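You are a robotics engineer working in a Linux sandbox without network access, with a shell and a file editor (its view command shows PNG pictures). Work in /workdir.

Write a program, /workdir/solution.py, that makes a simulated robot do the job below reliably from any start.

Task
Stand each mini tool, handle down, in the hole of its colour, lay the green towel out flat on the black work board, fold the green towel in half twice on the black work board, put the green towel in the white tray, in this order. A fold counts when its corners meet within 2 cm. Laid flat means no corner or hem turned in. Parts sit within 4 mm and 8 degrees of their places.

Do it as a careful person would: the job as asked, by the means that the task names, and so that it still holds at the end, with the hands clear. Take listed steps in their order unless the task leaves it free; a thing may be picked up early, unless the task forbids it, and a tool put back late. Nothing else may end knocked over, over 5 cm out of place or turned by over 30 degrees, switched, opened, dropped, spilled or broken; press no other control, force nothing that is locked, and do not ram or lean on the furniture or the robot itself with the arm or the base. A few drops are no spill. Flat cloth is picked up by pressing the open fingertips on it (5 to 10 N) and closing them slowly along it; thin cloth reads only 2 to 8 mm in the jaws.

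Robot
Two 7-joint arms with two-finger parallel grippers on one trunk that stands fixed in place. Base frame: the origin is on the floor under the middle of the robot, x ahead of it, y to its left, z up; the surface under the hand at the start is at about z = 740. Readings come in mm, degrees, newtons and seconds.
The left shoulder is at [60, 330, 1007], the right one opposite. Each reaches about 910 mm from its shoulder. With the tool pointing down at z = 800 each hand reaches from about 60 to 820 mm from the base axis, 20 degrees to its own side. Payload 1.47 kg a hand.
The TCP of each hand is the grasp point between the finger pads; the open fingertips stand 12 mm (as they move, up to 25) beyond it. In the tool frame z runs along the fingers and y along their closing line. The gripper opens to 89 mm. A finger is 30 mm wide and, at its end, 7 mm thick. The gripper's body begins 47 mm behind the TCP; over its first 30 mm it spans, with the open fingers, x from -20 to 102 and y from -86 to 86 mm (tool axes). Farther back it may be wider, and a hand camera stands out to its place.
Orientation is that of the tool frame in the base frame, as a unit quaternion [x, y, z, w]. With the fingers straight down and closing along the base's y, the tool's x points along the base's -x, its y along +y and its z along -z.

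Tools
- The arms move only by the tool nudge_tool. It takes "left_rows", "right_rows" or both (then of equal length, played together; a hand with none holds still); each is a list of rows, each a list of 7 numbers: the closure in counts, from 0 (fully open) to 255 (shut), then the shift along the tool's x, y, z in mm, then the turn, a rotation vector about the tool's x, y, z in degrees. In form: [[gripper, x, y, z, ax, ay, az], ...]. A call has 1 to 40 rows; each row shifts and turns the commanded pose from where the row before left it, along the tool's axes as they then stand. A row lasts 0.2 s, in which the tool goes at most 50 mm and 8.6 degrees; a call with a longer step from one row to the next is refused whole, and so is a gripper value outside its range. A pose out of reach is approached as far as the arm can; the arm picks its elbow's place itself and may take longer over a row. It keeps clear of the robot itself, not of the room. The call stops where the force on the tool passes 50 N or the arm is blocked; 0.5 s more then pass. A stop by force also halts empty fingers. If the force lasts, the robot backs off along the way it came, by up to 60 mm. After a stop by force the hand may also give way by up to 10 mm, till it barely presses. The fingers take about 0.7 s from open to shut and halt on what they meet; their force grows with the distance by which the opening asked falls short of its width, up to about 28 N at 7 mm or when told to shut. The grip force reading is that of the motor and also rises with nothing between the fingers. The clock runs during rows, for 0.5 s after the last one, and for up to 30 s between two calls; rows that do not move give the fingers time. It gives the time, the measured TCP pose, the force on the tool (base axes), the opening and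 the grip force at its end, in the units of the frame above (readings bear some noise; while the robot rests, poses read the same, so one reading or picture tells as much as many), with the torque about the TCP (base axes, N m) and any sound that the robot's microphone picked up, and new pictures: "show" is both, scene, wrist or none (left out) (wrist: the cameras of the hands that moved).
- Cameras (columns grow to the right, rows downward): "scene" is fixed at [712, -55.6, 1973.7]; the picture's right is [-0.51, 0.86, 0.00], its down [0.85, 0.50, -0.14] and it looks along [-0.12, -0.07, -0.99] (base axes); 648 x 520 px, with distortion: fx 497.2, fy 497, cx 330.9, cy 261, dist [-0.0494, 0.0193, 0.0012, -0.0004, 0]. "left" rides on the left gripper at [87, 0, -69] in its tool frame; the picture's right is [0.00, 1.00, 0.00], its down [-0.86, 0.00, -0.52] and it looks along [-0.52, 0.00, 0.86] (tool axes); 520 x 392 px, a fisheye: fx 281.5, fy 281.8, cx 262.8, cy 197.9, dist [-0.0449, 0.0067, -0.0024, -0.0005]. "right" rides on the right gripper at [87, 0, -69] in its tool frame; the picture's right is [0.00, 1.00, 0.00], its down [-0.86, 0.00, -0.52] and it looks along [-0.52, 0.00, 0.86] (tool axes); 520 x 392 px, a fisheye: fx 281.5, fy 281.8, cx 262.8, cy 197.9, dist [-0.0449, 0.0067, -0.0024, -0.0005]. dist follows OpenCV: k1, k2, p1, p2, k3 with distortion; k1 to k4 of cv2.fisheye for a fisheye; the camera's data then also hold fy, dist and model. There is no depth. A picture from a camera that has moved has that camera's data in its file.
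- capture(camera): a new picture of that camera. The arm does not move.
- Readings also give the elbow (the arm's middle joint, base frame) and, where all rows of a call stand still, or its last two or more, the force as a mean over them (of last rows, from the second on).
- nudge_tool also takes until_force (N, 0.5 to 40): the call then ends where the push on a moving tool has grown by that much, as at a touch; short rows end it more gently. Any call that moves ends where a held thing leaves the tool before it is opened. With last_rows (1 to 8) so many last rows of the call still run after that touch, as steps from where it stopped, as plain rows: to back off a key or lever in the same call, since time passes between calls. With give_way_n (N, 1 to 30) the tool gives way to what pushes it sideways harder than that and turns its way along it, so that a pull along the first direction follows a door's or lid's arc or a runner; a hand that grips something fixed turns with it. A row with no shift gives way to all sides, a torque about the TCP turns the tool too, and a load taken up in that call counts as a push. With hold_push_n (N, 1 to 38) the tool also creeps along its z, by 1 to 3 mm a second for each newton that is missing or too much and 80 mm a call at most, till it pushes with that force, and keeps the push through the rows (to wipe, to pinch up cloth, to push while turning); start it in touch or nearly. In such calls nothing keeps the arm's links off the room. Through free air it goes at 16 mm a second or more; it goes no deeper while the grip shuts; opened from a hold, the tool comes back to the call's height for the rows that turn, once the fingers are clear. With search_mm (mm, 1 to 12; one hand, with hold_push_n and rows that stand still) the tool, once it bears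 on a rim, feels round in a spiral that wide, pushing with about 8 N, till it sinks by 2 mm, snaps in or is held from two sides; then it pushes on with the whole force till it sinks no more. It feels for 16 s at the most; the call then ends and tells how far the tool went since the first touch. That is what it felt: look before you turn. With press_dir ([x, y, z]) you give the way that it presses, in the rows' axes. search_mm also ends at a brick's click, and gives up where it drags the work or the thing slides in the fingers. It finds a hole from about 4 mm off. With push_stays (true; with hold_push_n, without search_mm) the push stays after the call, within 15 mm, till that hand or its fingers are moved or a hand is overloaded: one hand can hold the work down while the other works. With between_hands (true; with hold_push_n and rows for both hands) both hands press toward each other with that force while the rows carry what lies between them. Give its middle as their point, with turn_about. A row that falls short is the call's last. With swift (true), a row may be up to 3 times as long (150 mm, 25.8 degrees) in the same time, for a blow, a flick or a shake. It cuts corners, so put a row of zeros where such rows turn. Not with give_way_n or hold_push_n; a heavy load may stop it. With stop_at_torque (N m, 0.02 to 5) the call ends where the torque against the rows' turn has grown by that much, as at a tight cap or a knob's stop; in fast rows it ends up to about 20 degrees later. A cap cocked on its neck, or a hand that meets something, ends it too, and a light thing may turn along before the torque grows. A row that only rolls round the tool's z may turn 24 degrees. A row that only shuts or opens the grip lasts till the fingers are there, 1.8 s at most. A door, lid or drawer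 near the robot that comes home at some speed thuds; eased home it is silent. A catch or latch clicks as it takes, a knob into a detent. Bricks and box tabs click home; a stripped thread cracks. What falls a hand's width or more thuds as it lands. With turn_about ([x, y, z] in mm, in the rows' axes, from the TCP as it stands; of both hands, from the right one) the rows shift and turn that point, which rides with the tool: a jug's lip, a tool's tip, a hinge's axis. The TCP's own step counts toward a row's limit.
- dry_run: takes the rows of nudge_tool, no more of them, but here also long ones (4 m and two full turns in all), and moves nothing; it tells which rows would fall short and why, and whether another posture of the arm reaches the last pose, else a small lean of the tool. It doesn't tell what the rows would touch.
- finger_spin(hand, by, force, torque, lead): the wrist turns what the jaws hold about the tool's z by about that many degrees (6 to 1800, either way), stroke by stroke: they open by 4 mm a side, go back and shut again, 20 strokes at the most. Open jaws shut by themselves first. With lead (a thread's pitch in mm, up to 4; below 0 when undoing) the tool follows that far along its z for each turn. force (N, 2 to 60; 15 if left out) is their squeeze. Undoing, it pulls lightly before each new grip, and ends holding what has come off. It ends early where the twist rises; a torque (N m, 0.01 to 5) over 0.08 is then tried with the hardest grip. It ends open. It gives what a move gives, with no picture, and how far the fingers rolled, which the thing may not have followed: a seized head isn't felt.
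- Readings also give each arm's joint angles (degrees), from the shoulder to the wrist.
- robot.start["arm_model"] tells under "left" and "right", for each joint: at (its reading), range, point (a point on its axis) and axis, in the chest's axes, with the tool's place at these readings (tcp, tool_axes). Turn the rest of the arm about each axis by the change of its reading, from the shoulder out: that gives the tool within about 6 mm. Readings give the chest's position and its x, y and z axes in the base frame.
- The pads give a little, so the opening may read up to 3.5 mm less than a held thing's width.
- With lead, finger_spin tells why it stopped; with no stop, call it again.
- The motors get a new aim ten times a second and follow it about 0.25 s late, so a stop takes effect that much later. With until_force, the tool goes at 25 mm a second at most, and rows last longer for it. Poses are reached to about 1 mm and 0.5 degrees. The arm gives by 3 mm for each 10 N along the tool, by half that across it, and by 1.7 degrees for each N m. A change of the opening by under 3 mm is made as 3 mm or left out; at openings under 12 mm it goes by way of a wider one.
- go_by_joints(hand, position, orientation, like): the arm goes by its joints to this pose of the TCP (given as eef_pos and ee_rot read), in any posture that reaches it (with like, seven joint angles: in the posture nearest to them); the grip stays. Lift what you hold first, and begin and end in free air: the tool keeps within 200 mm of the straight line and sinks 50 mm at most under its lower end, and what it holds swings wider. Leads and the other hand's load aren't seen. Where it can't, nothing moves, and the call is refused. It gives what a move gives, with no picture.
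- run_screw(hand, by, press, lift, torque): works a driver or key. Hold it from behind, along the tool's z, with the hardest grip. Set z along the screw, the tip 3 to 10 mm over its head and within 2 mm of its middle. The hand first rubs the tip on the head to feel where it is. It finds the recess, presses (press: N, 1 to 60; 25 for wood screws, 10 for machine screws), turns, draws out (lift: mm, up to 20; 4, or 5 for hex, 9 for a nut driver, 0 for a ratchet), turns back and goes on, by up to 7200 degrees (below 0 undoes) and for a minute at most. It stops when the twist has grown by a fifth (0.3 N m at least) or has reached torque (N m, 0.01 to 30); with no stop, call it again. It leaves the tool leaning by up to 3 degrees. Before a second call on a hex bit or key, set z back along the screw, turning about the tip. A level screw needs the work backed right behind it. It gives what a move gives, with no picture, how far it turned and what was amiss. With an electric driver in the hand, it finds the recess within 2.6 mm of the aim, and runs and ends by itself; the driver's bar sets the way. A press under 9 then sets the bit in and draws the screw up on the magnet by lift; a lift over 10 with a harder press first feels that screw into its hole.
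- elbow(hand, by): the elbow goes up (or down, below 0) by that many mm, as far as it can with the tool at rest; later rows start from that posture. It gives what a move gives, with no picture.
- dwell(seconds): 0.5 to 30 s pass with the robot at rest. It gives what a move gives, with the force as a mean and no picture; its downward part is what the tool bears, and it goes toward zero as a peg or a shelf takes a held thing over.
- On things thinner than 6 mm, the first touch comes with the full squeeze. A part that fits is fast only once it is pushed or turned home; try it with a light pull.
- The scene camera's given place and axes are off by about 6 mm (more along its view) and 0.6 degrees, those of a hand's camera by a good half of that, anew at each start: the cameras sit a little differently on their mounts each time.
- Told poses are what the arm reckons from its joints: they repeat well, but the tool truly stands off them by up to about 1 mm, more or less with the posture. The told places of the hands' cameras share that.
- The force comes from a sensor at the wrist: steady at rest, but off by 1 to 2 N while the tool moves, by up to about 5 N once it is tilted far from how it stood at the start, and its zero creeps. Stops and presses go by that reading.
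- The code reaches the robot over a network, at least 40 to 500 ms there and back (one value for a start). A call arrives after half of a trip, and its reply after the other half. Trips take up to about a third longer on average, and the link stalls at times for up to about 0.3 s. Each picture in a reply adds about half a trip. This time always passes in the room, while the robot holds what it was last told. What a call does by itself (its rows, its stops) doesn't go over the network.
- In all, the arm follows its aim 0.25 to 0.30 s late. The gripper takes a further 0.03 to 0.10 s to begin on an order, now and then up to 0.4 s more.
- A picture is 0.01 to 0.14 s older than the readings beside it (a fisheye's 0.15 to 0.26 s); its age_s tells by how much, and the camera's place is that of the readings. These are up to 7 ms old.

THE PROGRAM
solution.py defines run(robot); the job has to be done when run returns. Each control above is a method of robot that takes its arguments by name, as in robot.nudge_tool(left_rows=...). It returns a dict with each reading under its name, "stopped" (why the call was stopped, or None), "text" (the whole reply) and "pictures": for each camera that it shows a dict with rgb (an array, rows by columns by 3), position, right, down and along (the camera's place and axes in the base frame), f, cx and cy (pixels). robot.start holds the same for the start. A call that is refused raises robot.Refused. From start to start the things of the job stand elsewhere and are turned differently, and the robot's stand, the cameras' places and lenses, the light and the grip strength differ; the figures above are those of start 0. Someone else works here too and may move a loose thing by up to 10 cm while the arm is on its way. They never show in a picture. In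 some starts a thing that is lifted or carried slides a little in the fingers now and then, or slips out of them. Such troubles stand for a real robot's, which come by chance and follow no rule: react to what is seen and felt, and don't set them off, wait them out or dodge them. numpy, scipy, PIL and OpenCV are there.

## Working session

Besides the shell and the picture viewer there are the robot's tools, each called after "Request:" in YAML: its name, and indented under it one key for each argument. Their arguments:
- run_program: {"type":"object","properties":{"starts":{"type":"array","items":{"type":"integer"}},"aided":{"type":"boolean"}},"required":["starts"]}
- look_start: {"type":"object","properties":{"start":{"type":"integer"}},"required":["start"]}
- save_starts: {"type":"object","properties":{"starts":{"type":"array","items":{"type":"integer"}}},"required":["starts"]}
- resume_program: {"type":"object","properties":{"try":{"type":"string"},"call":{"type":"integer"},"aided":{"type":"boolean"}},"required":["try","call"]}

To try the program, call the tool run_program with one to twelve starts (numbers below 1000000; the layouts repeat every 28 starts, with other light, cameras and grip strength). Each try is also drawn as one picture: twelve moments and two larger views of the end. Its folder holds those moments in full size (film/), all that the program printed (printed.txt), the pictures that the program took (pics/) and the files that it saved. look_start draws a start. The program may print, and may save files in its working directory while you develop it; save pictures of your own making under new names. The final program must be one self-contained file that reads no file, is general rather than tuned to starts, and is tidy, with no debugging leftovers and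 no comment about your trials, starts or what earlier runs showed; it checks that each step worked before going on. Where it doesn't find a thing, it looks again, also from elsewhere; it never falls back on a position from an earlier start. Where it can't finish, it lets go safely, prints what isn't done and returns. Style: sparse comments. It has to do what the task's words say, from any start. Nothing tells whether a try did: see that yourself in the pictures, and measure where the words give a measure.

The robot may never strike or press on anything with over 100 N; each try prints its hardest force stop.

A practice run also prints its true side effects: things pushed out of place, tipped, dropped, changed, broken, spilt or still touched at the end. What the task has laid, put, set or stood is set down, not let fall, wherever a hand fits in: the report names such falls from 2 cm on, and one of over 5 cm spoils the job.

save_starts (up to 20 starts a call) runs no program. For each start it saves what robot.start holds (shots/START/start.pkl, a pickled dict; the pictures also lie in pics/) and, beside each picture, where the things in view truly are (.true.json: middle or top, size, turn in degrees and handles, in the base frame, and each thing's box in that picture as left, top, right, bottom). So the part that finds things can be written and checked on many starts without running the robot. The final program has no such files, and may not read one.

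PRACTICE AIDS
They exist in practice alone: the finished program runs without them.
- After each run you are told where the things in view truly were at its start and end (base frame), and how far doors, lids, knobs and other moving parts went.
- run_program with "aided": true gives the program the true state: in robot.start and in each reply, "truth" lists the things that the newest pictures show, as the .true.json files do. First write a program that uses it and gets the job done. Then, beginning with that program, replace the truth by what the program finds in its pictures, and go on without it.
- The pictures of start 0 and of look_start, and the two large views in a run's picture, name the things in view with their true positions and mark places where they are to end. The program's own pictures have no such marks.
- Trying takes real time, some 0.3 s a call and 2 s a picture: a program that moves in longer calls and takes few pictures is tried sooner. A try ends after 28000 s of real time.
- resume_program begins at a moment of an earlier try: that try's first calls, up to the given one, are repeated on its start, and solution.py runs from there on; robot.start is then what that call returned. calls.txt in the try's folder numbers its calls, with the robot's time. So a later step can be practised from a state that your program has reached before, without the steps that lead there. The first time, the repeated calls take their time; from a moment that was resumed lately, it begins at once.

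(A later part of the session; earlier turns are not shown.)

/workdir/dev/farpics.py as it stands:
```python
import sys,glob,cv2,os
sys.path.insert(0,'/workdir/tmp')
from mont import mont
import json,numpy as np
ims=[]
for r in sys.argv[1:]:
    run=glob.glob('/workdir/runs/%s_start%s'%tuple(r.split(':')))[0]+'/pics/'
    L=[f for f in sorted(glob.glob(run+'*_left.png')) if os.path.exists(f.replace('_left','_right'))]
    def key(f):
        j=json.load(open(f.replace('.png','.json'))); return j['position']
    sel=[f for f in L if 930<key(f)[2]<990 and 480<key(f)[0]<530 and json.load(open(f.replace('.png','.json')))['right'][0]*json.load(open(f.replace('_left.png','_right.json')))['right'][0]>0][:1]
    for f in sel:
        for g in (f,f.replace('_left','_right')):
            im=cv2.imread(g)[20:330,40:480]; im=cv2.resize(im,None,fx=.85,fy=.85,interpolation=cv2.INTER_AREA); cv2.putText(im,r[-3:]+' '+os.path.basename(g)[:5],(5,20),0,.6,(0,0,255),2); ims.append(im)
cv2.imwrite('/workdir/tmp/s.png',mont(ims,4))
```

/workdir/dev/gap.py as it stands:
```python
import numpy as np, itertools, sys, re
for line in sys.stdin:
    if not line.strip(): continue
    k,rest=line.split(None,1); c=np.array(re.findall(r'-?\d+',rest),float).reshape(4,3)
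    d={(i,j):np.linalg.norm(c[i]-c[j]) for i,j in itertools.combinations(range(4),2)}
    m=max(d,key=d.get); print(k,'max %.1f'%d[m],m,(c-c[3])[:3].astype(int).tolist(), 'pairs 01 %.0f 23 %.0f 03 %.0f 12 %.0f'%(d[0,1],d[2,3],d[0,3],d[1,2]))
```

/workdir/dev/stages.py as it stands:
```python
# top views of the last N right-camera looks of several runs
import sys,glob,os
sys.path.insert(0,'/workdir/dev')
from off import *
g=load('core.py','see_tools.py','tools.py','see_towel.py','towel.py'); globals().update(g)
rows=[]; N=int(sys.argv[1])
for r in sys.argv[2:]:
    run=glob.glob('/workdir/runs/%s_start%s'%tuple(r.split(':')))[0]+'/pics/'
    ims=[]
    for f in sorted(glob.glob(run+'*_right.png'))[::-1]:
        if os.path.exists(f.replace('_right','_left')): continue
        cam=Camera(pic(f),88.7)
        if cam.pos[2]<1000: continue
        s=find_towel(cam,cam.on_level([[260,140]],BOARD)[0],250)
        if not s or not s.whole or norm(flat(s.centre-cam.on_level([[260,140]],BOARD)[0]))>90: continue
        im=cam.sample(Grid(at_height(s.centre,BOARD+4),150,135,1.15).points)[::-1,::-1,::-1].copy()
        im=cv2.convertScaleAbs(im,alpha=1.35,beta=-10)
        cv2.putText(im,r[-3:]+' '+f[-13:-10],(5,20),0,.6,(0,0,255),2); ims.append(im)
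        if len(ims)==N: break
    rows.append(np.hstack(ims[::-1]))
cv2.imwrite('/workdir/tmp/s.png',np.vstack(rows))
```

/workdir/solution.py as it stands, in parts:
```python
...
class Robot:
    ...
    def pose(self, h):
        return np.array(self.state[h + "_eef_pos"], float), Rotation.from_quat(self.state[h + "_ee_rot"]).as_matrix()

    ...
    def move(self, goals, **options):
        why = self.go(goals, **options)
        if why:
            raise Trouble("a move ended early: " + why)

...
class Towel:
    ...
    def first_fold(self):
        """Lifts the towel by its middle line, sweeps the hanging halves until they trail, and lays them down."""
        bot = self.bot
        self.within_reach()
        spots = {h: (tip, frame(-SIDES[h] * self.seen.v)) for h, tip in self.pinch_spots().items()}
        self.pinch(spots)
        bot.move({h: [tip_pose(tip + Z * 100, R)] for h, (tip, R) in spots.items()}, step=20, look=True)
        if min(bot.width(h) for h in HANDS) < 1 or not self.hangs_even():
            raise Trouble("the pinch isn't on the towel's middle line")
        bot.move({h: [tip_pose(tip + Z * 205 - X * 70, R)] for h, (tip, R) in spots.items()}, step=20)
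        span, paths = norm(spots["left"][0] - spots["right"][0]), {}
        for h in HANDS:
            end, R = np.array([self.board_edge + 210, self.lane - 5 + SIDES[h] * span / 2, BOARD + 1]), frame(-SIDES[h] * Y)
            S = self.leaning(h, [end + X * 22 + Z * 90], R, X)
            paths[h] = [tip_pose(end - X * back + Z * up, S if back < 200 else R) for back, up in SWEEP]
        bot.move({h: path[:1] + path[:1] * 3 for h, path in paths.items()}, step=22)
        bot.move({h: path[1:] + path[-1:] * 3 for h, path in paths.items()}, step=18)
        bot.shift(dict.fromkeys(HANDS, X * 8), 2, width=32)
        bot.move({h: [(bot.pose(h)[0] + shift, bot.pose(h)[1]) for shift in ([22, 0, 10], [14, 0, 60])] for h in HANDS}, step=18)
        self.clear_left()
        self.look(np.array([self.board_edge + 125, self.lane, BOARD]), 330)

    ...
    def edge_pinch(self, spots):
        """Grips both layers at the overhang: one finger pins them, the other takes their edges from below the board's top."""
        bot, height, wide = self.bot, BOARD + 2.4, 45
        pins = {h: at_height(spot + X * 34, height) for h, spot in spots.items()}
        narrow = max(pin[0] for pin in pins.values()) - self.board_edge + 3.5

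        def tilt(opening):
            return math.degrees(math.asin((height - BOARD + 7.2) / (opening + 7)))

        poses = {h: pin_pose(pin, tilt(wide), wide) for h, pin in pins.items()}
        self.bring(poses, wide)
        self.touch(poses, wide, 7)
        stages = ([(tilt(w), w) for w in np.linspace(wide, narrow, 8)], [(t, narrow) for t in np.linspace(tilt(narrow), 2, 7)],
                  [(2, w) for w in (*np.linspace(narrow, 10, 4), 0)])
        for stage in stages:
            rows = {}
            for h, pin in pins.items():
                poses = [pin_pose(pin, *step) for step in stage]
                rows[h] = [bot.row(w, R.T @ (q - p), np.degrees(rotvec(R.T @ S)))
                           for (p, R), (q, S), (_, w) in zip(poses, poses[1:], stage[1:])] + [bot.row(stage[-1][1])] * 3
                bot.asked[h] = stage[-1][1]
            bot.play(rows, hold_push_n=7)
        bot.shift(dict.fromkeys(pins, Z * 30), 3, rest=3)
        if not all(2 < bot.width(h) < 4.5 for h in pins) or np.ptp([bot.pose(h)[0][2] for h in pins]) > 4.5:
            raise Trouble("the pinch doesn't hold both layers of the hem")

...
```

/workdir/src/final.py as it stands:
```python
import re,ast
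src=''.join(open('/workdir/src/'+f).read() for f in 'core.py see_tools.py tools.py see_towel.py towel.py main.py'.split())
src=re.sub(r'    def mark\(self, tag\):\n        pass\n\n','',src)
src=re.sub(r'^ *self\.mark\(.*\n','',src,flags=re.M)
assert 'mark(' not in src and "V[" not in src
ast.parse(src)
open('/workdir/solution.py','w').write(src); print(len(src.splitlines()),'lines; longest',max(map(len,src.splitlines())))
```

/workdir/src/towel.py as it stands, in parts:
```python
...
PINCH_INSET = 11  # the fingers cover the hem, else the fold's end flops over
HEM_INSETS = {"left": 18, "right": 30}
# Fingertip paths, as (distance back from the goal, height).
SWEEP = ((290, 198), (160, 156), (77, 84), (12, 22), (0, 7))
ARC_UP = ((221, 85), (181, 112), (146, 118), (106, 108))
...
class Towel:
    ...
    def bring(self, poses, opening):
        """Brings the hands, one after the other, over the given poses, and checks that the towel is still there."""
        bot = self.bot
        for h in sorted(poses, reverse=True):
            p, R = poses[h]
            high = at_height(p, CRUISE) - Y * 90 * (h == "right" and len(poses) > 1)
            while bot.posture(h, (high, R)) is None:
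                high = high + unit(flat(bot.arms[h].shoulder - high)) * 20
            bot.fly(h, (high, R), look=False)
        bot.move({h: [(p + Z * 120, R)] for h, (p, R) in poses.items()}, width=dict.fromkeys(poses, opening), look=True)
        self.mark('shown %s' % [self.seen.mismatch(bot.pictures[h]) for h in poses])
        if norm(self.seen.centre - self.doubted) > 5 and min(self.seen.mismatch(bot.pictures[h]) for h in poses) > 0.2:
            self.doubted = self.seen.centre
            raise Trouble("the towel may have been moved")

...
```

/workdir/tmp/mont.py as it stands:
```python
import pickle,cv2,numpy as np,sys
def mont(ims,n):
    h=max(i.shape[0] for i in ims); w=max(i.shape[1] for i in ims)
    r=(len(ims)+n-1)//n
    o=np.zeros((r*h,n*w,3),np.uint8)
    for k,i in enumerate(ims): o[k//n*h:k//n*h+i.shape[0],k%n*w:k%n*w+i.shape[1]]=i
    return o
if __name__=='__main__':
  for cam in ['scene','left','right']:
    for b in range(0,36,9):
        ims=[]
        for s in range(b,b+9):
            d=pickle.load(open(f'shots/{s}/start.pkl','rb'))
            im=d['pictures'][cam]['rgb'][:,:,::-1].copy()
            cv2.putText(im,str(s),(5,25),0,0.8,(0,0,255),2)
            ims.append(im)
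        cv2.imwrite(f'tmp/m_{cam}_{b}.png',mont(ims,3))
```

```bash
cd /workdir; cp final_v4.py solution.py; python3 dev/rep.py 067 | sed 's/MOVED[^;]*; //g; s/CHK[^;]*; //g; s/[rc][0-9./]*\(!g[0-9]*\)\?; //g; s/seq.*s:-100//; s/raise.*//'
```

```text
404 tools:0,rel:[[22,0,0],[40,0,0],[34,0,60]],; F1 [6,-6] [4,-5] [212 213] [302 305]; P30/18 dep24 rot5 skew1(6) w2.5/2.9 h20/17; P27/18 dep22 rot6 skew0(7) w2.9/2.9 h20/14; P30/24 dep27 rot5 skew0(7) w3.2/2.9 h19/14; P34/18 dep30 rot9 skew0(7) w2.9/2.9 h19/17; 
408 tools:0,rel:[[10,0,-1.5],[40,0,-1.5],[34,0,60]],; SHORT {'left': (array([ 691.3, -117.2,  844.3]), array([ 692.6, -116.4,  782.8]), array([ 35.1,  80.9,  14.2, ; PRINT Trying again: a move ended early: fell short; PRINT Stopped because the towel doesn't lie flat on the board. Not done: fold the towel twice; put the towel i
418 tools:0,rel:[[10,0,-3],[40,0,-3],[34,0,60]],; SHORT {'left': (array([ 692.2, -116.5,  845. ]), array([ 694.3, -116.1,  782.9]), array([ 35.1,  80.7,  13.7, ; PRINT Trying again: a move ended early: fell short; PRINT Stopped because the towel doesn't lie flat on the board. Not done: fold the towel twice; put the towel i
432 tools:0,rel:[[22,0,3],[40,0,3],[34,0,60]],; F1 [8,-4] [5,-4] [212 213] [299 306]; stopped: stopped in row 7 (right hand): the held thing left the tool; the commanded pose is now the; P30/18 dep28 rot9 skew-1(9) w2.3/2.8 h21/18; P27/18 dep27 rot15 skew0(9) w2.8/2.8 h21/13; P30/24 dep32 rot42 skew16(9) w2.8/2.3 h23/15; P34/18 dep31 rot23 skew-1(26) w3.2/2.3 h29/16; 
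436 tools:0,rel:[[10,0,-1.5],[40,0,-1.5],[34,0,60]],; SHORT {'left': (array([ 689.2, -117.2,  844.8]), array([ 691. , -117.2,  781.9]), array([ 34. ,  81.3,  21.9, ; PRINT Trying again: a move ended early: fell short; PRINT Stopped because the towel doesn't lie flat on the board. Not done: fold the towel twice; put the towel i
446 tools:0,rel:[[10,0,-3],[40,0,-3],[34,0,60]],; F1 [8,-4] [3,-3] [210 210] [299 304]; P30/24 dep31 rot19 skew6(8) w2.7/2.7 h18/14; P30/18 dep30 rot21 skew6(14) w2.7/2.7 h20/14; P27/18 dep28 rot34 skew14(20) w2.7/2.7 h22/7; P34/18 dep35 rot21 skew-1(36) w2.7/2.7 h31/17; 
460 tools:0,rel:[[22,0,3],[40,0,3],[34,0,60]],; F1 [8,-5] [5,-5] [211 212] [300 307]; P30/18 dep28 rot5 skew-1(9) w2.8/2.8 h20/18; P27/18 dep27 rot5 skew0(8) w2.8/3.1 h18/17; P30/24 dep29 rot21 skew2(9) w2.8/2.8 h20/15; P34/18 dep33 rot36 skew7(12) w2.8/2.8 h24/14; 
464 tools:0,rel:[[22,0,0],[40,0,0],[34,0,60]],; F1 [10,-4] [3,-4] [211 211] [301 301]; P27/18 dep25 rot8 skew1(11) w2.4/3.2 h21/13; P30/24 dep30 rot2 skew0(12) w2.7/3.2 h19/14; P30/18 dep29 rot3 skew0(12) w2.7/2.7 h18/15; P34/18 dep32 rot1 skew0(12) w2.7/2.7 h16/16; 
```

```bash
cd /workdir/src; cp towel_v8.py towel.py; python3 - <<'E'
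s=open('towel.py').read()
s=s.replace("spot + X * 34, height","spot + X * PIN_INSET, height")
s=s.replace('''HEM_INSETS = {"left": 18, "right": 30}
''','''HEM_INSETS = {"left": 18, "right": 30}
PIN_INSET = 28  # a deeper pin lets the layers slip on each other
''')
a="bot.move({h: [(bot.pose(h)[0] + shift, bot.pose(h)[1]) for shift in ([22, 0, 10], [14, 0, 60])]"
assert a in s
s=s.replace(a,a.replace('bot.move','bot.go'))
open('towel.py','w').write(s)
E
python3 final.py; cp ../solution.py ../final_v5.py; diff ../final_v4.py ../final_v5.py
```

```text
1493 lines; longest 128
922a923,931
> def is_doubled(cam):
>     """Whether the pinched cloth shows a dent, deeper in colour, between two ridges."""
>     _, g, b = np.moveaxis(cv2.GaussianBlur(cam.rgb.astype(np.float32), (0, 0), 1.2), -1, 0)
>     depth, (x, y) = (g - b) / (g + b + 10), cam.c.astype(int)
>     lying = np.median(depth[y - 110:y - 30, np.r_[x - 150:x - 100, x + 100:x + 150]])
>     hanging = np.percentile(depth[y - 60:y - 10, x - 40:x + 40], 20)
>     return (depth[y - 25:y + 15, x - 30:x + 30] > (lying + hanging) / 2).sum(1).mean() > 18
> 
> 
958a968
> PIN_INSET = 28  # a deeper pin lets the layers slip on each other
994c1004
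<         self.pinch_bias = {"left": -1.0, "right": 0.0}
---
>         self.pinch_bias, self.doubled = {"left": -1.0, "right": 0.0}, 0
1195a1206,1208
>         if self.doubled < 2 and is_doubled(bot.pictures["right"]):
>             self.doubled += 1
>             raise Trouble("the pinch holds a double ridge")
1205c1218
<         bot.move({h: [(bot.pose(h)[0] + shift, bot.pose(h)[1]) for shift in ([22, 0, 10], [14, 0, 60])] for h in HANDS}, step=18)
---
>         bot.go({h: [(bot.pose(h)[0] + shift, bot.pose(h)[1]) for shift in ([22, 0, 10], [14, 0, 60])] for h in HANDS}, step=18)
1263c1276
<         pins = {h: at_height(spot + X * 34, height) for h, spot in spots.items()}
---
>         pins = {h: at_height(spot + X * PIN_INSET, height) for h, spot in spots.items()}
1430c1443
<         attempt(self.first_fold, 4, flatten)
---
>         attempt(self.first_fold, 6, flatten)
```

Request:
run_program:
  starts: [486,487,488,489,490,491,492,493,494,495,496,497]

```text
start 486: the program ran to its end; ended at 576 s after 179 calls; force stops 0; side effects: none; picture: runs/068_start486/film.png
truly, at the start (base frame, mm): mini trowel middle [485.0, 230.0, 756.0], turned 179.0 degrees; mini dibber middle [529.0, 234.0, 756.0], turned 179.0 degrees; mini rake middle [573.0, 232.0, 758.0], turned 179.0 degrees; mini brush middle [617.0, 236.0, 756.0], turned 178.0 degrees; mini spade middle [661.0, 234.0, 756.0], turned 179.0 degrees; mini lifter middle [705.0, 233.0, 756.0], turned 179.0 degrees; mini tamper middle [749.0, 238.0, 756.0], turned 179.0 degrees; mini pick middle [793.0, 232.0, 756.0], turned 180.0 degrees; green towel middle [663.0, -121.0, 750.0], its own corners [[440.0, 25.0, 750.0], [454.0, -275.0, 752.0], [876.0, -260.0, 750.0], [863.0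, 40.0, 750.0]], 100% lying open; black work board top [725.0, -135.0, 749.0], turned -90.0 degrees; tray top [625.0, -460.0, 753.0], turned -90.0 degrees
truly, at the end (base frame, mm): mini trowel middle [623.0, 109.0, 827.0], turned -78.0 degrees; mini dibber middle [527.0, 77.0, 823.0], turned -79.0 degrees; mini rake middle [687.0, 111.0, 825.0], turned -80.0 degrees; mini brush middle [751.0, 110.0, 821.0], turned -80.0 degrees; mini spade middle [559.0, 110.0, 823.0], turned -79.0 degrees; mini lifter middle [721.0, 77.0, 824.0], turned -80.0 degrees; mini tamper middle [592.0, 77.0, 819.0], turned -77.0 degrees; mini pick middle [657.0, 77.0, 825.0], turned -88.0 degrees; green towel middle [623.0, -458.0, 757.0], its own corners [[514.0, -390.0, 755.0], [522.0, -389.0, 758.0], [524.0, -399.0, 759.0], [521.0, -395.0, 754.0]], 27% lying open; black work board top [725.0, -135.0, 749.0], turned -90.0 degrees; tray top [625.0, -460.0, 753.0], turned -90.0 degrees; white tray middle [625.0, -460.0, 764.0], turned -90.0 degrees; tube end middle [377.0, -719.0, 755.0], turned 37.0 degrees; tube end middle [333.0, -719.0, 755.0], turned 48.0 degrees; tube end middle [289.0, -719.0, 755.0], turned 37.0 degrees
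truly, parts that move: light switch rocker turns from -7 (shut) to 7 (open) degrees: 7 at the start, 7 to 7 on the way, 7 at the end
Done: find the tool block
Done: stand the tools in their holes
Done: lay the towel out on the board
Done: fold the towel twice
Done: put the towel in the tray

start 487: the program ran to its end; ended at 581 s after 189 calls; force stops 0; side effects: none; picture: runs/068_start487/film.png
truly, at the start (base frame, mm): mini trowel middle [485.0, 230.0, 756.0], turned 179.0 degrees; mini dibber middle [529.0, 234.0, 756.0], turned 179.0 degrees; mini rake middle [573.0, 232.0, 758.0], turned 179.0 degrees; mini brush middle [617.0, 236.0, 756.0], turned 178.0 degrees; mini spade middle [661.0, 234.0, 756.0], turned 179.0 degrees; mini lifter middle [705.0, 233.0, 756.0], turned 179.0 degrees; mini tamper middle [749.0, 238.0, 756.0], turned 179.0 degrees; mini pick middle [793.0, 232.0, 756.0], turned 180.0 degrees; green towel middle [680.0, -180.0, 750.0], its own corners [[477.0, -7.0, 750.0], [453.0, -306.0, 752.0], [874.0, -345.0, 750.0], [898.0, -46.0, 750.0]], 100% lying open; black work board top [725.0, -135.0, 749.0], turned -90.0 degrees; tray top [625.0, -460.0, 753.0], turned -90.0 degrees; tool block middle [640.0, 93.0, 769.0], turned 0.0 degrees; black work board middle [725.0, -135.0, 744.0], turned -90.0 degrees; white tray middle [625.0, -460.0, 764.0], turned -90.0 degrees
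truly, at the end (base frame, mm): mini trowel middle [625.0, 109.0, 827.0], turned -89.0 degrees; mini dibber middle [529.0, 77.0, 823.0], turned -82.0 degrees; mini rake middle [688.0, 111.0, 825.0], turned -83.0 degrees; mini brush middle [753.0, 108.0, 821.0], turned -81.0 degrees; mini spade middle [561.0, 109.0, 823.0], turned -82.0 degrees; mini lifter middle [720.0, 78.0, 824.0], turned -81.0 degrees; mini tamper middle [592.0, 78.0, 819.0], turned -80.0 degrees; mini pick middle [656.0, 78.0, 825.0], turned -93.0 degrees; green towel middle [622.0, -458.0, 756.0], its own corners [[516.0, -390.0, 755.0], [521.0, -388.0, 758.0], [521.0, -400.0, 759.0], [521.0, -395.0, 754.0]], 27% lying open; black work board top [725.0, -135.0, 749.0], turned -90.0 degrees; tray top [625.0, -460.0, 753.0], turned -90.0 degrees; white tray middle [625.0, -460.0, 764.0], turned -90.0 degrees; tube end middle [377.0, -719.0, 755.0], turned 37.0 degrees; tube end middle [333.0, -719.0, 755.0], turned 48.0 degrees; tube end middle [289.0, -719.0, 755.0], turned 37.0 degrees
Done: find the tool block
Done: stand the tools in their holes
Done: lay the towel out on the board
Done: fold the towel twice
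Done: put the towel in the tray

start 488: the program ran to its end; ended at 570 s after 186 calls; force stops 0; side effects: none; picture: runs/068_start488/film.png
truly, at the start (base frame, mm): mini trowel middle [485.0, 130.0, 756.0], turned 179.0 degrees; mini dibber middle [529.0, 134.0, 756.0], turned 179.0 degrees; mini rake middle [573.0, 132.0, 758.0], turned 179.0 degrees; mini brush middle [617.0, 136.0, 756.0], turned 178.0 degrees; mini spade middle [661.0, 134.0, 756.0], turned 179.0 degrees; mini lifter middle [705.0, 133.0, 756.0], turned 179.0 degrees; mini tamper middle [749.0, 138.0, 756.0], turned 179.0 degrees; mini pick middle [793.0, 132.0, 756.0], turned 180.0 degrees; green towel middle [725.0, -255.0, 750.0], its own corners [[531.0, -73.0, 750.0], [492.0, -370.0, 752.0], [911.0, -429.0, 750.0], [949.0, -132.0, 750.0]], 100% lying open; black work board top [725.0, -235.0, 749.0], turned -90.0 degrees; tray top [625.0, -560.0, 753.0], turned -90.0 degrees
truly, at the end (base frame, mm): mini trowel middle [625.0, 10.0, 827.0], turned -81.0 degrees; mini dibber middle [528.0, -23.0, 823.0], turned -80.0 degrees; mini rake middle [688.0, 12.0, 825.0], turned -80.0 degrees; mini brush middle [752.0, 10.0, 821.0], turned -83.0 degrees; mini spade middle [561.0, 10.0, 823.0], turned -80.0 degrees; mini lifter middle [720.0, -22.0, 824.0], turned -83.0 degrees; mini tamper middle [592.0, -22.0, 819.0], turned -86.0 degrees; mini pick middle [656.0, -22.0, 825.0], turned -92.0 degrees; green towel middle [620.0, -559.0, 757.0], its own corners [[511.0, -493.0, 755.0], [514.0, -493.0, 758.0], [519.0, -504.0, 759.0], [520.0, -495.0, 754.0]], 26% lying open; black work board top [725.0, -235.0, 749.0], turned -90.0 degrees; tray top [625.0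, -560.0, 753.0], turned -90.0 degrees; white tray middle [625.0, -560.0, 764.0], turned -90.0 degrees
truly, parts that move: light switch rocker turns from -7 (shut) to 7 (open) degrees: 7 at the start, 7 to 7 on the way, 7 at the end
Done: find the tool block
Done: stand the tools in their holes
Done: lay the towel out on the board
Done: fold the towel twice
Done: put the towel in the tray

start 489: the program ran to its end; ended at 563 s after 192 calls; force stops 0; side effects: none; picture: runs/068_start489/film.png
truly, at the start (base frame, mm): mini trowel middle [485.0, 230.0, 756.0], turned 179.0 degrees; mini dibber middle [529.0, 234.0, 756.0], turned 179.0 degrees; mini rake middle [573.0, 232.0, 758.0], turned 179.0 degrees; mini brush middle [617.0, 236.0, 756.0], turned 178.0 degrees; mini spade middle [661.0, 234.0, 756.0], turned 179.0 degrees; mini lifter middle [705.0, 233.0, 756.0], turned 179.0 degrees; mini tamper middle [749.0, 238.0, 756.0], turned 179.0 degrees; mini pick middle [793.0, 232.0, 756.0], turned 180.0 degrees; green towel middle [654.0, -160.0, 750.0], its own corners [[422.0, -30.0, 744.0], [456.0, -328.0, 752.0], [876.0, -284.0, 750.0], [842.0, 14.0, 750.0]], 100% lying open; black work board top [725.0, -135.0, 749.0], turned -90.0 degrees; tray top [625.0, -460.0, 753.0], turned -90.0 degrees; black work board middle [725.0, -135.0, 744.0], turned -90.0 degrees; tool block middle [640.0, 93.0, 769.0], turned 0.0 degrees; white tray middle [625.0, -460.0, 764.0], turned -90.0 degrees
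truly, at the end (base frame, mm): mini trowel middle [626.0, 108.0, 827.0], turned -80.0 degrees; mini dibber middle [530.0, 77.0, 823.0], turned -80.0 degrees; mini rake middle [690.0, 110.0, 825.0], turned -80.0 degrees; mini brush middle [754.0, 108.0, 821.0], turned -81.0 degrees; mini spade middle [562.0, 109.0, 823.0], turned -81.0 degrees; mini lifter middle [721.0, 77.0, 824.0], turned -80.0 degrees; mini tamper middle [593.0, 77.0, 819.0], turned -81.0 degrees; mini pick middle [657.0, 76.0, 825.0], turned -88.0 degrees; green towel middle [621.0, -450.0, 757.0], its own corners [[510.0, -388.0, 754.0], [517.0, -385.0, 757.0], [521.0, -404.0, 759.0], [523.0, -385.0, 754.0]], 27% lying open; black work board top [727.0, -135.0, 749.0], turned -90.0 degrees; tray top [627.0, -460.0, 753.0], turned -90.0 degrees; white tray middle [627.0, -460.0, 764.0], turned -90.0 degrees; tube end middle [377.0, -719.0, 755.0], turned 37.0 degrees; tube end middle [333.0, -719.0, 755.0], turned 48.0 degrees; tube end middle [289.0, -719.0, 755.0], turned 37.0 degrees
Done: find the tool block
Done: stand the tools in their holes
Done: lay the towel out on the board
Done: fold the towel twice
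Done: put the towel in the tray

start 490: the program ran to its end; ended at 646 s after 233 calls; force stops 0; side effects: none; picture: runs/068_start490/film.png
truly, at the start (base frame, mm): mini trowel middle [485.0, 130.0, 756.0], turned 179.0 degrees; mini dibber middle [529.0, 134.0, 756.0], turned 179.0 degrees; mini rake middle [573.0, 132.0, 758.0], turned 179.0 degrees; mini brush middle [617.0, 136.0, 756.0], turned 178.0 degrees; mini spade middle [661.0, 134.0, 756.0], turned 179.0 degrees; mini lifter middle [705.0, 133.0, 756.0], turned 179.0 degrees; mini tamper middle [749.0, 138.0, 756.0], turned 179.0 degrees; mini pick middle [793.0, 132.0, 756.0], turned 180.0 degrees; green towel middle [643.0, -218.0, 750.0], its own corners [[398.0, -120.0, 741.0], [470.0, -411.0, 752.0], [880.0, -309.0, 750.0], [804.0, -22.0, 750.0]], 100% lying open; black work board top [725.0, -235.0, 749.0], turned -90.0 degrees; tray top [625.0, -560.0, 753.0], turned -90.0 degrees
truly, at the end (base frame, mm): mini trowel middle [622.0, 7.0, 827.0], turned -83.0 degrees; mini dibber middle [525.0, -22.0, 823.0], turned -85.0 degrees; mini rake middle [687.0, 6.0, 825.0], turned -82.0 degrees; mini brush middle [751.0, 2.0, 821.0], turned -82.0 degrees; mini spade middle [558.0, 10.0, 823.0], turned -85.0 degrees; mini lifter middle [718.0, -29.0, 824.0], turned -83.0 degrees; mini tamper middle [589.0, -24.0, 819.0], turned -86.0 degrees; mini pick middle [653.0, -26.0, 825.0], turned -96.0 degrees; green towel middle [625.0, -555.0, 757.0], its own corners [[515.0, -493.0, 754.0], [517.0, -490.0, 757.0], [522.0, -505.0, 759.0], [530.0, -495.0, 754.0]], 27% lying open; black work board top [725.0, -235.0, 749.0], turned -90.0 degrees; tray top [625.0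, -560.0, 753.0], turned -90.0 degrees; white tray middle [625.0, -560.0, 764.0], turned -90.0 degrees; black work board middle [725.0, -235.0, 744.0], turned -90.0 degrees
truly, parts that move: light switch rocker turns from -7 (shut) to 7 (open) degrees: 7 at the start, 7 to 7 on the way, 7 at the end
Done: find the tool block
Done: stand the tools in their holes
Done: lay the towel out on the board
Done: fold the towel twice
Done: put the towel in the tray

start 491: the program ran to its end; ended at 517 s after 173 calls; force stops 0; side effects: none; picture: runs/068_start491/film.png
truly, at the start (base frame, mm): mini trowel middle [485.0, 180.0, 756.0], turned 179.0 degrees; mini dibber middle [529.0, 184.0, 756.0], turned 179.0 degrees; mini rake middle [573.0, 182.0, 758.0], turned 179.0 degrees; mini brush middle [617.0, 186.0, 756.0], turned 178.0 degrees; mini spade middle [661.0, 184.0, 756.0], turned 179.0 degrees; mini lifter middle [705.0, 183.0, 756.0], turned 179.0 degrees; mini tamper middle [749.0, 188.0, 756.0], turned 179.0 degrees; mini pick middle [793.0, 182.0, 756.0], turned 180.0 degrees; green towel middle [706.0, -193.0, 750.0], its own corners [[494.0, -31.0, 750.0], [486.0, -331.0, 752.0], [908.0, -348.0, 750.0], [917.0, -47.0, 750.0]], 100% lying open; black work board top [725.0, -185.0, 749.0], turned -90.0 degrees; tray top [625.0, -510.0, 753.0], turned -90.0 degrees; tool block middle [640.0, 43.0, 769.0], turned 0.0 degrees
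truly, at the end (base frame, mm): mini trowel middle [623.0, 59.0, 827.0], turned -80.0 degrees; mini dibber middle [528.0, 26.0, 823.0], turned -80.0 degrees; mini rake middle [687.0, 60.0, 825.0], turned -80.0 degrees; mini brush middle [752.0, 59.0, 821.0], turned -80.0 degrees; mini spade middle [559.0, 59.0, 823.0], turned -79.0 degrees; mini lifter middle [721.0, 27.0, 824.0], turned -80.0 degrees; mini tamper middle [591.0, 27.0, 819.0], turned -80.0 degrees; mini pick middle [655.0, 27.0, 825.0], turned -90.0 degrees; green towel middle [619.0, -507.0, 757.0], its own corners [[510.0, -439.0, 755.0], [514.0, -441.0, 757.0], [520.0, -455.0, 759.0], [520.0, -441.0, 754.0]], 27% lying open; black work board top [725.0, -185.0, 749.0], turned -90.0 degrees; tray top [625.0, -510.0, 753.0], turned -90.0 degrees; white tray middle [625.0, -510.0, 764.0], turned -90.0 degrees
truly, parts that move: light switch rocker turns from -7 (shut) to 7 (open) degrees: 7 at the start, 7 to 7 on the way, 7 at the end
Done: find the tool block
Done: stand the tools in their holes
Done: lay the towel out on the board
Done: fold the towel twice
Done: put the towel in the tray

start 492: the program ran to its end; ended at 490 s after 181 calls; force stops 0; side effects: none; picture: runs/068_start492/film.png
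truly, at the start (base frame, mm): mini trowel middle [485.0, 130.0, 756.0], turned 179.0 degrees; mini dibber middle [529.0, 134.0, 756.0], turned 179.0 degrees; mini rake middle [573.0, 132.0, 758.0], turned 179.0 degrees; mini brush middle [617.0, 136.0, 756.0], turned 178.0 degrees; mini spade middle [661.0, 134.0, 756.0], turned 179.0 degrees; mini lifter middle [705.0, 133.0, 756.0], turned 179.0 degrees; mini tamper middle [749.0, 138.0, 756.0], turned 179.0 degrees; mini pick middle [793.0, 132.0, 756.0], turned 180.0 degrees; green towel middle [664.0, -220.0, 750.0], its own corners [[437.0, -80.0, 750.0], [459.0, -380.0, 752.0], [881.0, -353.0, 750.0], [859.0, -54.0, 750.0]], 100% lying open; black work board top [725.0, -235.0, 749.0], turned -90.0 degrees; tray top [625.0, -560.0, 753.0], turned -90.0 degrees
truly, at the end (base frame, mm): mini trowel middle [624.0, 10.0, 827.0], turned -79.0 degrees; mini dibber middle [528.0, -22.0, 823.0], turned -79.0 degrees; mini rake middle [688.0, 12.0, 825.0], turned -79.0 degrees; mini brush middle [752.0, 10.0, 821.0], turned -79.0 degrees; mini spade middle [560.0, 10.0, 823.0], turned -80.0 degrees; mini lifter middle [721.0, -22.0, 824.0], turned -80.0 degrees; mini tamper middle [593.0, -22.0, 819.0], turned -82.0 degrees; mini pick middle [656.0, -22.0, 825.0], turned -91.0 degrees; green towel middle [627.0, -561.0, 757.0], its own corners [[517.0, -498.0, 754.0], [517.0, -494.0, 756.0], [522.0, -515.0, 759.0], [534.0, -498.0, 754.0]], 27% lying open; black work board top [725.0, -235.0, 749.0], turned -90.0 degrees; tray top [625.0, -560.0, 753.0], turned -90.0 degrees; white tray middle [625.0, -560.0, 764.0], turned -90.0 degrees
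Done: find the tool block
Done: stand the tools in their holes
Done: lay the towel out on the board
Done: fold the towel twice
Done: put the towel in the tray

start 493: the program ran to its end; ended at 512 s after 174 calls; force stops 0; side effects: none; picture: runs/068_start493/film.png
truly, at the start (base frame, mm): mini trowel middle [485.0, 230.0, 756.0], turned 179.0 degrees; mini dibber middle [529.0, 234.0, 756.0], turned 179.0 degrees; mini rake middle [573.0, 232.0, 758.0], turned 179.0 degrees; mini brush middle [617.0, 236.0, 756.0], turned 178.0 degrees; mini spade middle [661.0, 234.0, 756.0], turned 179.0 degrees; mini lifter middle [705.0, 233.0, 756.0], turned 179.0 degrees; mini tamper middle [749.0, 238.0, 756.0], turned 179.0 degrees; mini pick middle [793.0, 232.0, 756.0], turned 180.0 degrees; green towel middle [630.0, -114.0, 749.0], its own corners [[417.0, 43.0, 741.0], [414.0, -256.0, 744.0], [836.0, -264.0, 750.0], [838.0, 36.0, 750.0]], 100% lying open; black work board top [725.0, -135.0, 749.0], turned -90.0 degrees; tray top [625.0, -460.0, 753.0], turned -90.0 degrees; white tray middle [625.0, -460.0, 764.0], turned -90.0 degrees; black work board middle [725.0, -135.0, 744.0], turned -90.0 degrees; tool block middle [640.0, 93.0, 769.0], turned 0.0 degrees
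truly, at the end (base frame, mm): mini trowel middle [624.0, 111.0, 827.0], turned -84.0 degrees; mini dibber middle [528.0, 79.0, 823.0], turned -80.0 degrees; mini rake middle [688.0, 112.0, 825.0], turned -81.0 degrees; mini brush middle [752.0, 110.0, 821.0], turned -82.0 degrees; mini spade middle [560.0, 111.0, 823.0], turned -80.0 degrees; mini lifter middle [720.0, 79.0, 824.0], turned -84.0 degrees; mini tamper middle [592.0, 79.0, 819.0], turned -80.0 degrees; mini pick middle [656.0, 79.0, 825.0], turned -94.0 degrees; green towel middle [621.0, -457.0, 757.0], its own corners [[513.0, -389.0, 754.0], [514.0, -394.0, 758.0], [517.0, -412.0, 759.0], [522.0, -390.0, 754.0]], 27% lying open; black work board top [725.0, -135.0, 749.0], turned -90.0 degrees; tray top [625.0, -460.0, 753.0], turned -90.0 degrees; white tray middle [625.0, -460.0, 764.0], turned -90.0 degrees; tube end middle [377.0, -719.0, 755.0], turned 37.0 degrees; tube end middle [333.0, -719.0, 755.0], turned 48.0 degrees; tube end middle [289.0, -719.0, 755.0], turned 37.0 degrees
truly, parts that move: light switch rocker turns from -7 (shut) to 7 (open) degrees: 7 at the start, 7 to 7 on the way, 7 at the end
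Done: find the tool block
Done: stand the tools in their holes
Done: lay the towel out on the board
Done: fold the towel twice
Done: put the towel in the tray

start 494: the program ran to its end; ended at 553 s after 186 calls; force stops 0; side effects: none; picture: runs/068_start494/film.png
truly, at the start (base frame, mm): mini trowel middle [485.0, 230.0, 756.0], turned 179.0 degrees; mini dibber middle [529.0, 234.0, 756.0], turned 179.0 degrees; mini rake middle [573.0, 232.0, 758.0], turned 179.0 degrees; mini brush middle [617.0, 236.0, 756.0], turned 178.0 degrees; mini spade middle [661.0, 233.0, 756.0], turned 179.0 degrees; mini lifter middle [705.0, 233.0, 756.0], turned 179.0 degrees; mini tamper middle [749.0, 237.0, 756.0], turned 179.0 degrees; mini pick middle [793.0, 232.0, 756.0], turned 180.0 degrees; green towel middle [703.0, -131.0, 750.0], its own corners [[490.0, 29.0, 750.0], [484.0, -271.0, 752.0], [906.0, -284.0, 750.0], [913.0, 16.0, 750.0]], 100% lying open; black work board top [725.0, -135.0, 749.0], turned -90.0 degrees; tray top [625.0, -460.0, 753.0], turned -90.0 degrees
truly, at the end (base frame, mm): mini trowel middle [624.0, 109.0, 827.0], turned -80.0 degrees; mini dibber middle [527.0, 76.0, 823.0], turned -80.0 degrees; mini rake middle [689.0, 111.0, 825.0], turned -80.0 degrees; mini brush middle [752.0, 109.0, 821.0], turned -80.0 degrees; mini spade middle [560.0, 108.0, 823.0], turned -80.0 degrees; mini lifter middle [720.0, 78.0, 824.0], turned -80.0 degrees; mini tamper middle [592.0, 76.0, 819.0], turned -80.0 degrees; mini pick middle [657.0, 77.0, 825.0], turned -91.0 degrees; green towel middle [628.0, -453.0, 757.0], its own corners [[520.0, -386.0, 754.0], [523.0, -388.0, 757.0], [526.0, -398.0, 759.0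], [532.0, -390.0, 754.0]], 28% lying open; black work board top [725.0, -135.0, 749.0], turned -90.0 degrees; tray top [625.0, -460.0, 753.0], turned -90.0 degrees; white tray middle [625.0, -460.0, 764.0], turned -90.0 degrees; tube end middle [377.0, -719.0, 755.0], turned 37.0 degrees; tube end middle [333.0, -719.0, 755.0], turned 48.0 degrees; tube end middle [289.0, -719.0, 755.0], turned 37.0 degrees
truly, parts that move: light switch rocker turns from -7 (shut) to 7 (open) degrees: 7 at the start, 7 to 7 on the way, 7 at the end
Done: find the tool block
Done: stand the tools in their holes
Done: lay the towel out on the board
Done: fold the towel twice
Done: put the towel in the tray

start 495: the program ran to its end; ended at 559 s after 192 calls; force stops 0; side effects: none; picture: runs/068_start495/film.png
truly, at the start (base frame, mm): mini trowel middle [485.0, 180.0, 756.0], turned 179.0 degrees; mini dibber middle [529.0, 184.0, 756.0], turned 179.0 degrees; mini rake middle [573.0, 182.0, 758.0], turned 179.0 degrees; mini brush middle [617.0, 186.0, 756.0], turned 178.0 degrees; mini spade middle [661.0, 183.0, 756.0], turned 179.0 degrees; mini lifter middle [705.0, 183.0, 756.0], turned 179.0 degrees; mini tamper middle [749.0, 187.0, 756.0], turned 179.0 degrees; mini pick middle [793.0, 182.0, 756.0], turned 180.0 degrees; green towel middle [642.0, -215.0, 750.0], its own corners [[429.0, -56.0, 747.0], [424.0, -355.0, 746.0], [846.0, -368.0, 750.0], [851.0, -68.0, 750.0]], 100% lying open; black work board top [725.0, -185.0, 749.0], turned -90.0 degrees; tray top [625.0, -510.0, 753.0], turned -90.0 degrees
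truly, at the end (base frame, mm): mini trowel middle [619.0, 59.0, 827.0], turned -79.0 degrees; mini dibber middle [524.0, 26.0, 823.0], turned -80.0 degrees; mini rake middle [684.0, 60.0, 825.0], turned -77.0 degrees; mini brush middle [748.0, 60.0, 821.0], turned -74.0 degrees; mini spade middle [556.0, 58.0, 823.0], turned -75.0 degrees; mini lifter middle [716.0, 27.0, 824.0], turned -78.0 degrees; mini tamper middle [588.0, 26.0, 819.0], turned -79.0 degrees; mini pick middle [652.0, 27.0, 825.0], turned -86.0 degrees; green towel middle [619.0, -503.0, 757.0], its own corners [[507.0, -439.0, 754.0], [512.0, -438.0, 758.0], [517.0, -449.0, 759.0], [519.0, -442.0, 754.0]], 27% lying open; black work board top [725.0, -185.0, 749.0], turned -90.0 degrees; tray top [625.0, -510.0, 753.0], turned -90.0 degrees; white tray middle [625.0, -510.0, 764.0], turned -90.0 degrees
truly, parts that move: light switch rocker turns from -7 (shut) to 7 (open) degrees: 7 at the start, 7 to 7 on the way, 7 at the end
Done: find the tool block
Done: stand the tools in their holes
Done: lay the towel out on the board
Done: fold the towel twice
Done: put the towel in the tray

start 496: the program ran to its end; ended at 478 s after 184 calls; force stops 0; side effects: none; picture: runs/068_start496/film.png
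truly, at the start (base frame, mm): mini trowel middle [485.0, 230.0, 756.0], turned 179.0 degrees; mini dibber middle [529.0, 234.0, 756.0], turned 179.0 degrees; mini rake middle [573.0, 232.0, 758.0], turned 179.0 degrees; mini brush middle [617.0, 236.0, 756.0], turned 178.0 degrees; mini spade middle [661.0, 234.0, 756.0], turned 179.0 degrees; mini lifter middle [705.0, 233.0, 756.0], turned 179.0 degrees; mini tamper middle [749.0, 238.0, 756.0], turned 179.0 degrees; mini pick middle [793.0, 232.0, 756.0], turned 180.0 degrees; green towel middle [650.0, -157.0, 750.0], its own corners [[425.0, -15.0, 745.0], [444.0, -315.0, 752.0], [866.0, -292.0, 750.0], [846.0, 7.0, 750.0]], 100% lying open; black work board top [725.0, -135.0, 749.0], turned -90.0 degrees; tray top [625.0, -460.0, 753.0], turned -90.0 degrees; black work board middle [725.0, -135.0, 744.0], turned -90.0 degrees; tool block middle [640.0, 93.0, 769.0], turned 0.0 degrees; white tray middle [625.0, -460.0, 764.0], turned -90.0 degrees
truly, at the end (base frame, mm): mini trowel middle [624.0, 111.0, 827.0], turned -81.0 degrees; mini dibber middle [528.0, 80.0, 823.0], turned -85.0 degrees; mini rake middle [687.0, 113.0, 825.0], turned -81.0 degrees; mini brush middle [752.0, 112.0, 821.0], turned -83.0 degrees; mini spade middle [560.0, 111.0, 823.0], turned -81.0 degrees; mini lifter middle [720.0, 80.0, 824.0], turned -81.0 degrees; mini tamper middle [593.0, 80.0, 819.0], turned -82.0 degrees; mini pick middle [656.0, 78.0, 825.0], turned -90.0 degrees; green towel middle [620.0, -456.0, 757.0], its own corners [[511.0, -389.0, 755.0], [518.0, -386.0, 758.0], [519.0, -399.0, 759.0], [520.0, -392.0, 754.0]], 27% lying open; black work board top [725.0, -135.0, 749.0], turned -90.0 degrees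; tray top [625.0, -460.0, 753.0], turned -90.0 degrees; white tray middle [625.0, -460.0, 764.0], turned -90.0 degrees; tube end middle [377.0, -719.0, 755.0], turned 37.0 degrees; tube end middle [333.0, -719.0, 755.0], turned 48.0 degrees; tube end middle [289.0, -719.0, 755.0], turned 37.0 degrees; tool block middle [640.0, 95.0, 769.0], turned 0.0 degrees
truly, parts that move: light switch rocker turns from -7 (shut) to 7 (open) degrees: 7 at the start, 7 to 7 on the way, 7 at the end
Done: find the tool block
Done: stand the tools in their holes
Done: lay the towel out on the board
Done: fold the towel twice
Done: put the towel in the tray

start 497: the program ran to its end; ended at 574 s after 188 calls; force stops 0; side effects: none; picture: runs/068_start497/film.png
truly, at the start (base frame, mm): mini trowel middle [485.0, 230.0, 756.0], turned 179.0 degrees; mini dibber middle [529.0, 234.0, 756.0], turned 179.0 degrees; mini rake middle [573.0, 232.0, 758.0], turned 179.0 degrees; mini brush middle [617.0, 236.0, 756.0], turned 178.0 degrees; mini spade middle [661.0, 234.0, 756.0], turned 179.0 degrees; mini lifter middle [705.0, 233.0, 756.0], turned 179.0 degrees; mini tamper middle [749.0, 238.0, 756.0], turned 179.0 degrees; mini pick middle [793.0, 232.0, 756.0], turned 180.0 degrees; green towel middle [623.0, -154.0, 749.0], its own corners [[387.0, -34.0, 741.0], [432.0, -330.0, 749.0], [850.0, -270.0, 750.0], [804.0, 27.0, 750.0]], 100% lying open; black work board top [725.0, -135.0, 749.0], turned -90.0 degrees; tray top [625.0, -460.0, 753.0], turned -90.0 degrees
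truly, at the end (base frame, mm): mini trowel middle [625.0, 110.0, 827.0], turned -80.0 degrees; mini dibber middle [528.0, 78.0, 823.0], turned -82.0 degrees; mini rake middle [688.0, 110.0, 825.0], turned -81.0 degrees; mini brush middle [751.0, 111.0, 821.0], turned -80.0 degrees; mini spade middle [560.0, 110.0, 823.0], turned -80.0 degrees; mini lifter middle [721.0, 78.0, 824.0], turned -79.0 degrees; mini tamper middle [592.0, 78.0, 819.0], turned -77.0 degrees; mini pick middle [657.0, 78.0, 825.0], turned -86.0 degrees; green towel middle [621.0, -457.0, 756.0], its own corners [[509.0, -393.0, 755.0], [518.0, -391.0, 758.0], [520.0, -403.0, 759.0], [518.0, -396.0, 754.0]], 27% lying open; black work board top [725.0, -135.0, 749.0], turned -90.0 degrees; tray top [625.0, -460.0, 753.0], turned -90.0 degrees; white tray middle [625.0, -460.0, 764.0], turned -90.0 degrees; tube end middle [377.0, -719.0, 755.0], turned 37.0 degrees; tube end middle [333.0, -719.0, 755.0], turned 48.0 degrees; tube end middle [289.0, -719.0, 755.0], turned 37.0 degrees
Done: find the tool block
Done: stand the tools in their holes
Done: lay the towel out on the board
Done: fold the towel twice
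Done: put the towel in the tray
```

```bash
cd /workdir; python3 dev/gap.py <<'E'
486 514,-390,755 522,-389,758 524,-399,759 521,-395,754
487 516,-390,755 521,-388,758 521,-400,759 521,-395,754
488 511,-493,755 514,-493,758 519,-504,759 520,-495,754
489 510,-388,754 517,-385,757 521,-404,759 523,-385,754
490 515,-493,754 517,-490,757 522,-505,759 530,-495,754
491 510,-439,755 514,-441,757 520,-455,759 520,-441,754
492 517,-498,754 517,-494,756 522,-515,759 534,-498,754
493 513,-389,754 514,-394,758 517,-412,759 522,-390,754
494 520,-386,754 523,-388,757 526,-398,759 532,-390,754
495 507,-439,754 512,-438,758 517,-449,759 519,-442,754
496 511,-389,755 518,-386,758 519,-399,759 520,-392,754
497 509,-393,755 518,-391,758 520,-403,759 518,-396,754
E
python3 dev/farpics.py 068:489 068:492 068:493 068:491 068:487 068:488; cp tmp/s.png tmp/s2.png; python3 dev/stages.py 4 068:489 068:492 068:493 068:491
```

```text
486 max 14.0 (0, 2) [[-7, 5, 1], [1, 6, 4], [3, -4, 5]] pairs 01 9 23 7 03 9 12 10
487 max 12.0 (1, 2) [[-5, 5, 1], [0, 7, 4], [0, -5, 5]] pairs 01 6 23 7 03 7 12 12
488 max 14.2 (0, 2) [[-9, 2, 1], [-6, 2, 4], [-1, -9, 5]] pairs 01 4 23 10 03 9 12 12
489 max 20.0 (0, 2) [[-13, -3, 0], [-6, 0, 3], [-2, -19, 5]] pairs 01 8 23 20 03 13 12 20
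490 max 15.9 (1, 2) [[-15, 2, 0], [-13, 5, 3], [-8, -10, 5]] pairs 01 5 23 14 03 15 12 16
491 max 19.3 (0, 2) [[-10, 2, 1], [-6, 0, 3], [0, -14, 5]] pairs 01 5 23 15 03 10 12 15
492 max 21.8 (1, 2) [[-17, 0, 0], [-17, 4, 2], [-12, -17, 5]] pairs 01 4 23 21 03 17 12 22
493 max 23.9 (0, 2) [[-9, 1, 0], [-8, -4, 4], [-5, -22, 5]] pairs 01 6 23 23 03 9 12 18
494 max 14.3 (0, 2) [[-12, 4, 0], [-9, 2, 3], [-6, -8, 5]] pairs 01 5 23 11 03 13 12 11
495 max 15.0 (0, 2) [[-12, 3, 0], [-7, 4, 4], [-2, -7, 5]] pairs 01 6 23 9 03 12 12 12
496 max 13.4 (0, 2) [[-9, 3, 1], [-2, 6, 4], [-1, -7, 5]] pairs 01 8 23 9 03 10 12 13
497 max 15.4 (0, 2) [[-9, 3, 1], [0, 5, 4], [2, -7, 5]] pairs 01 10 23 9 03 10 12 12
```

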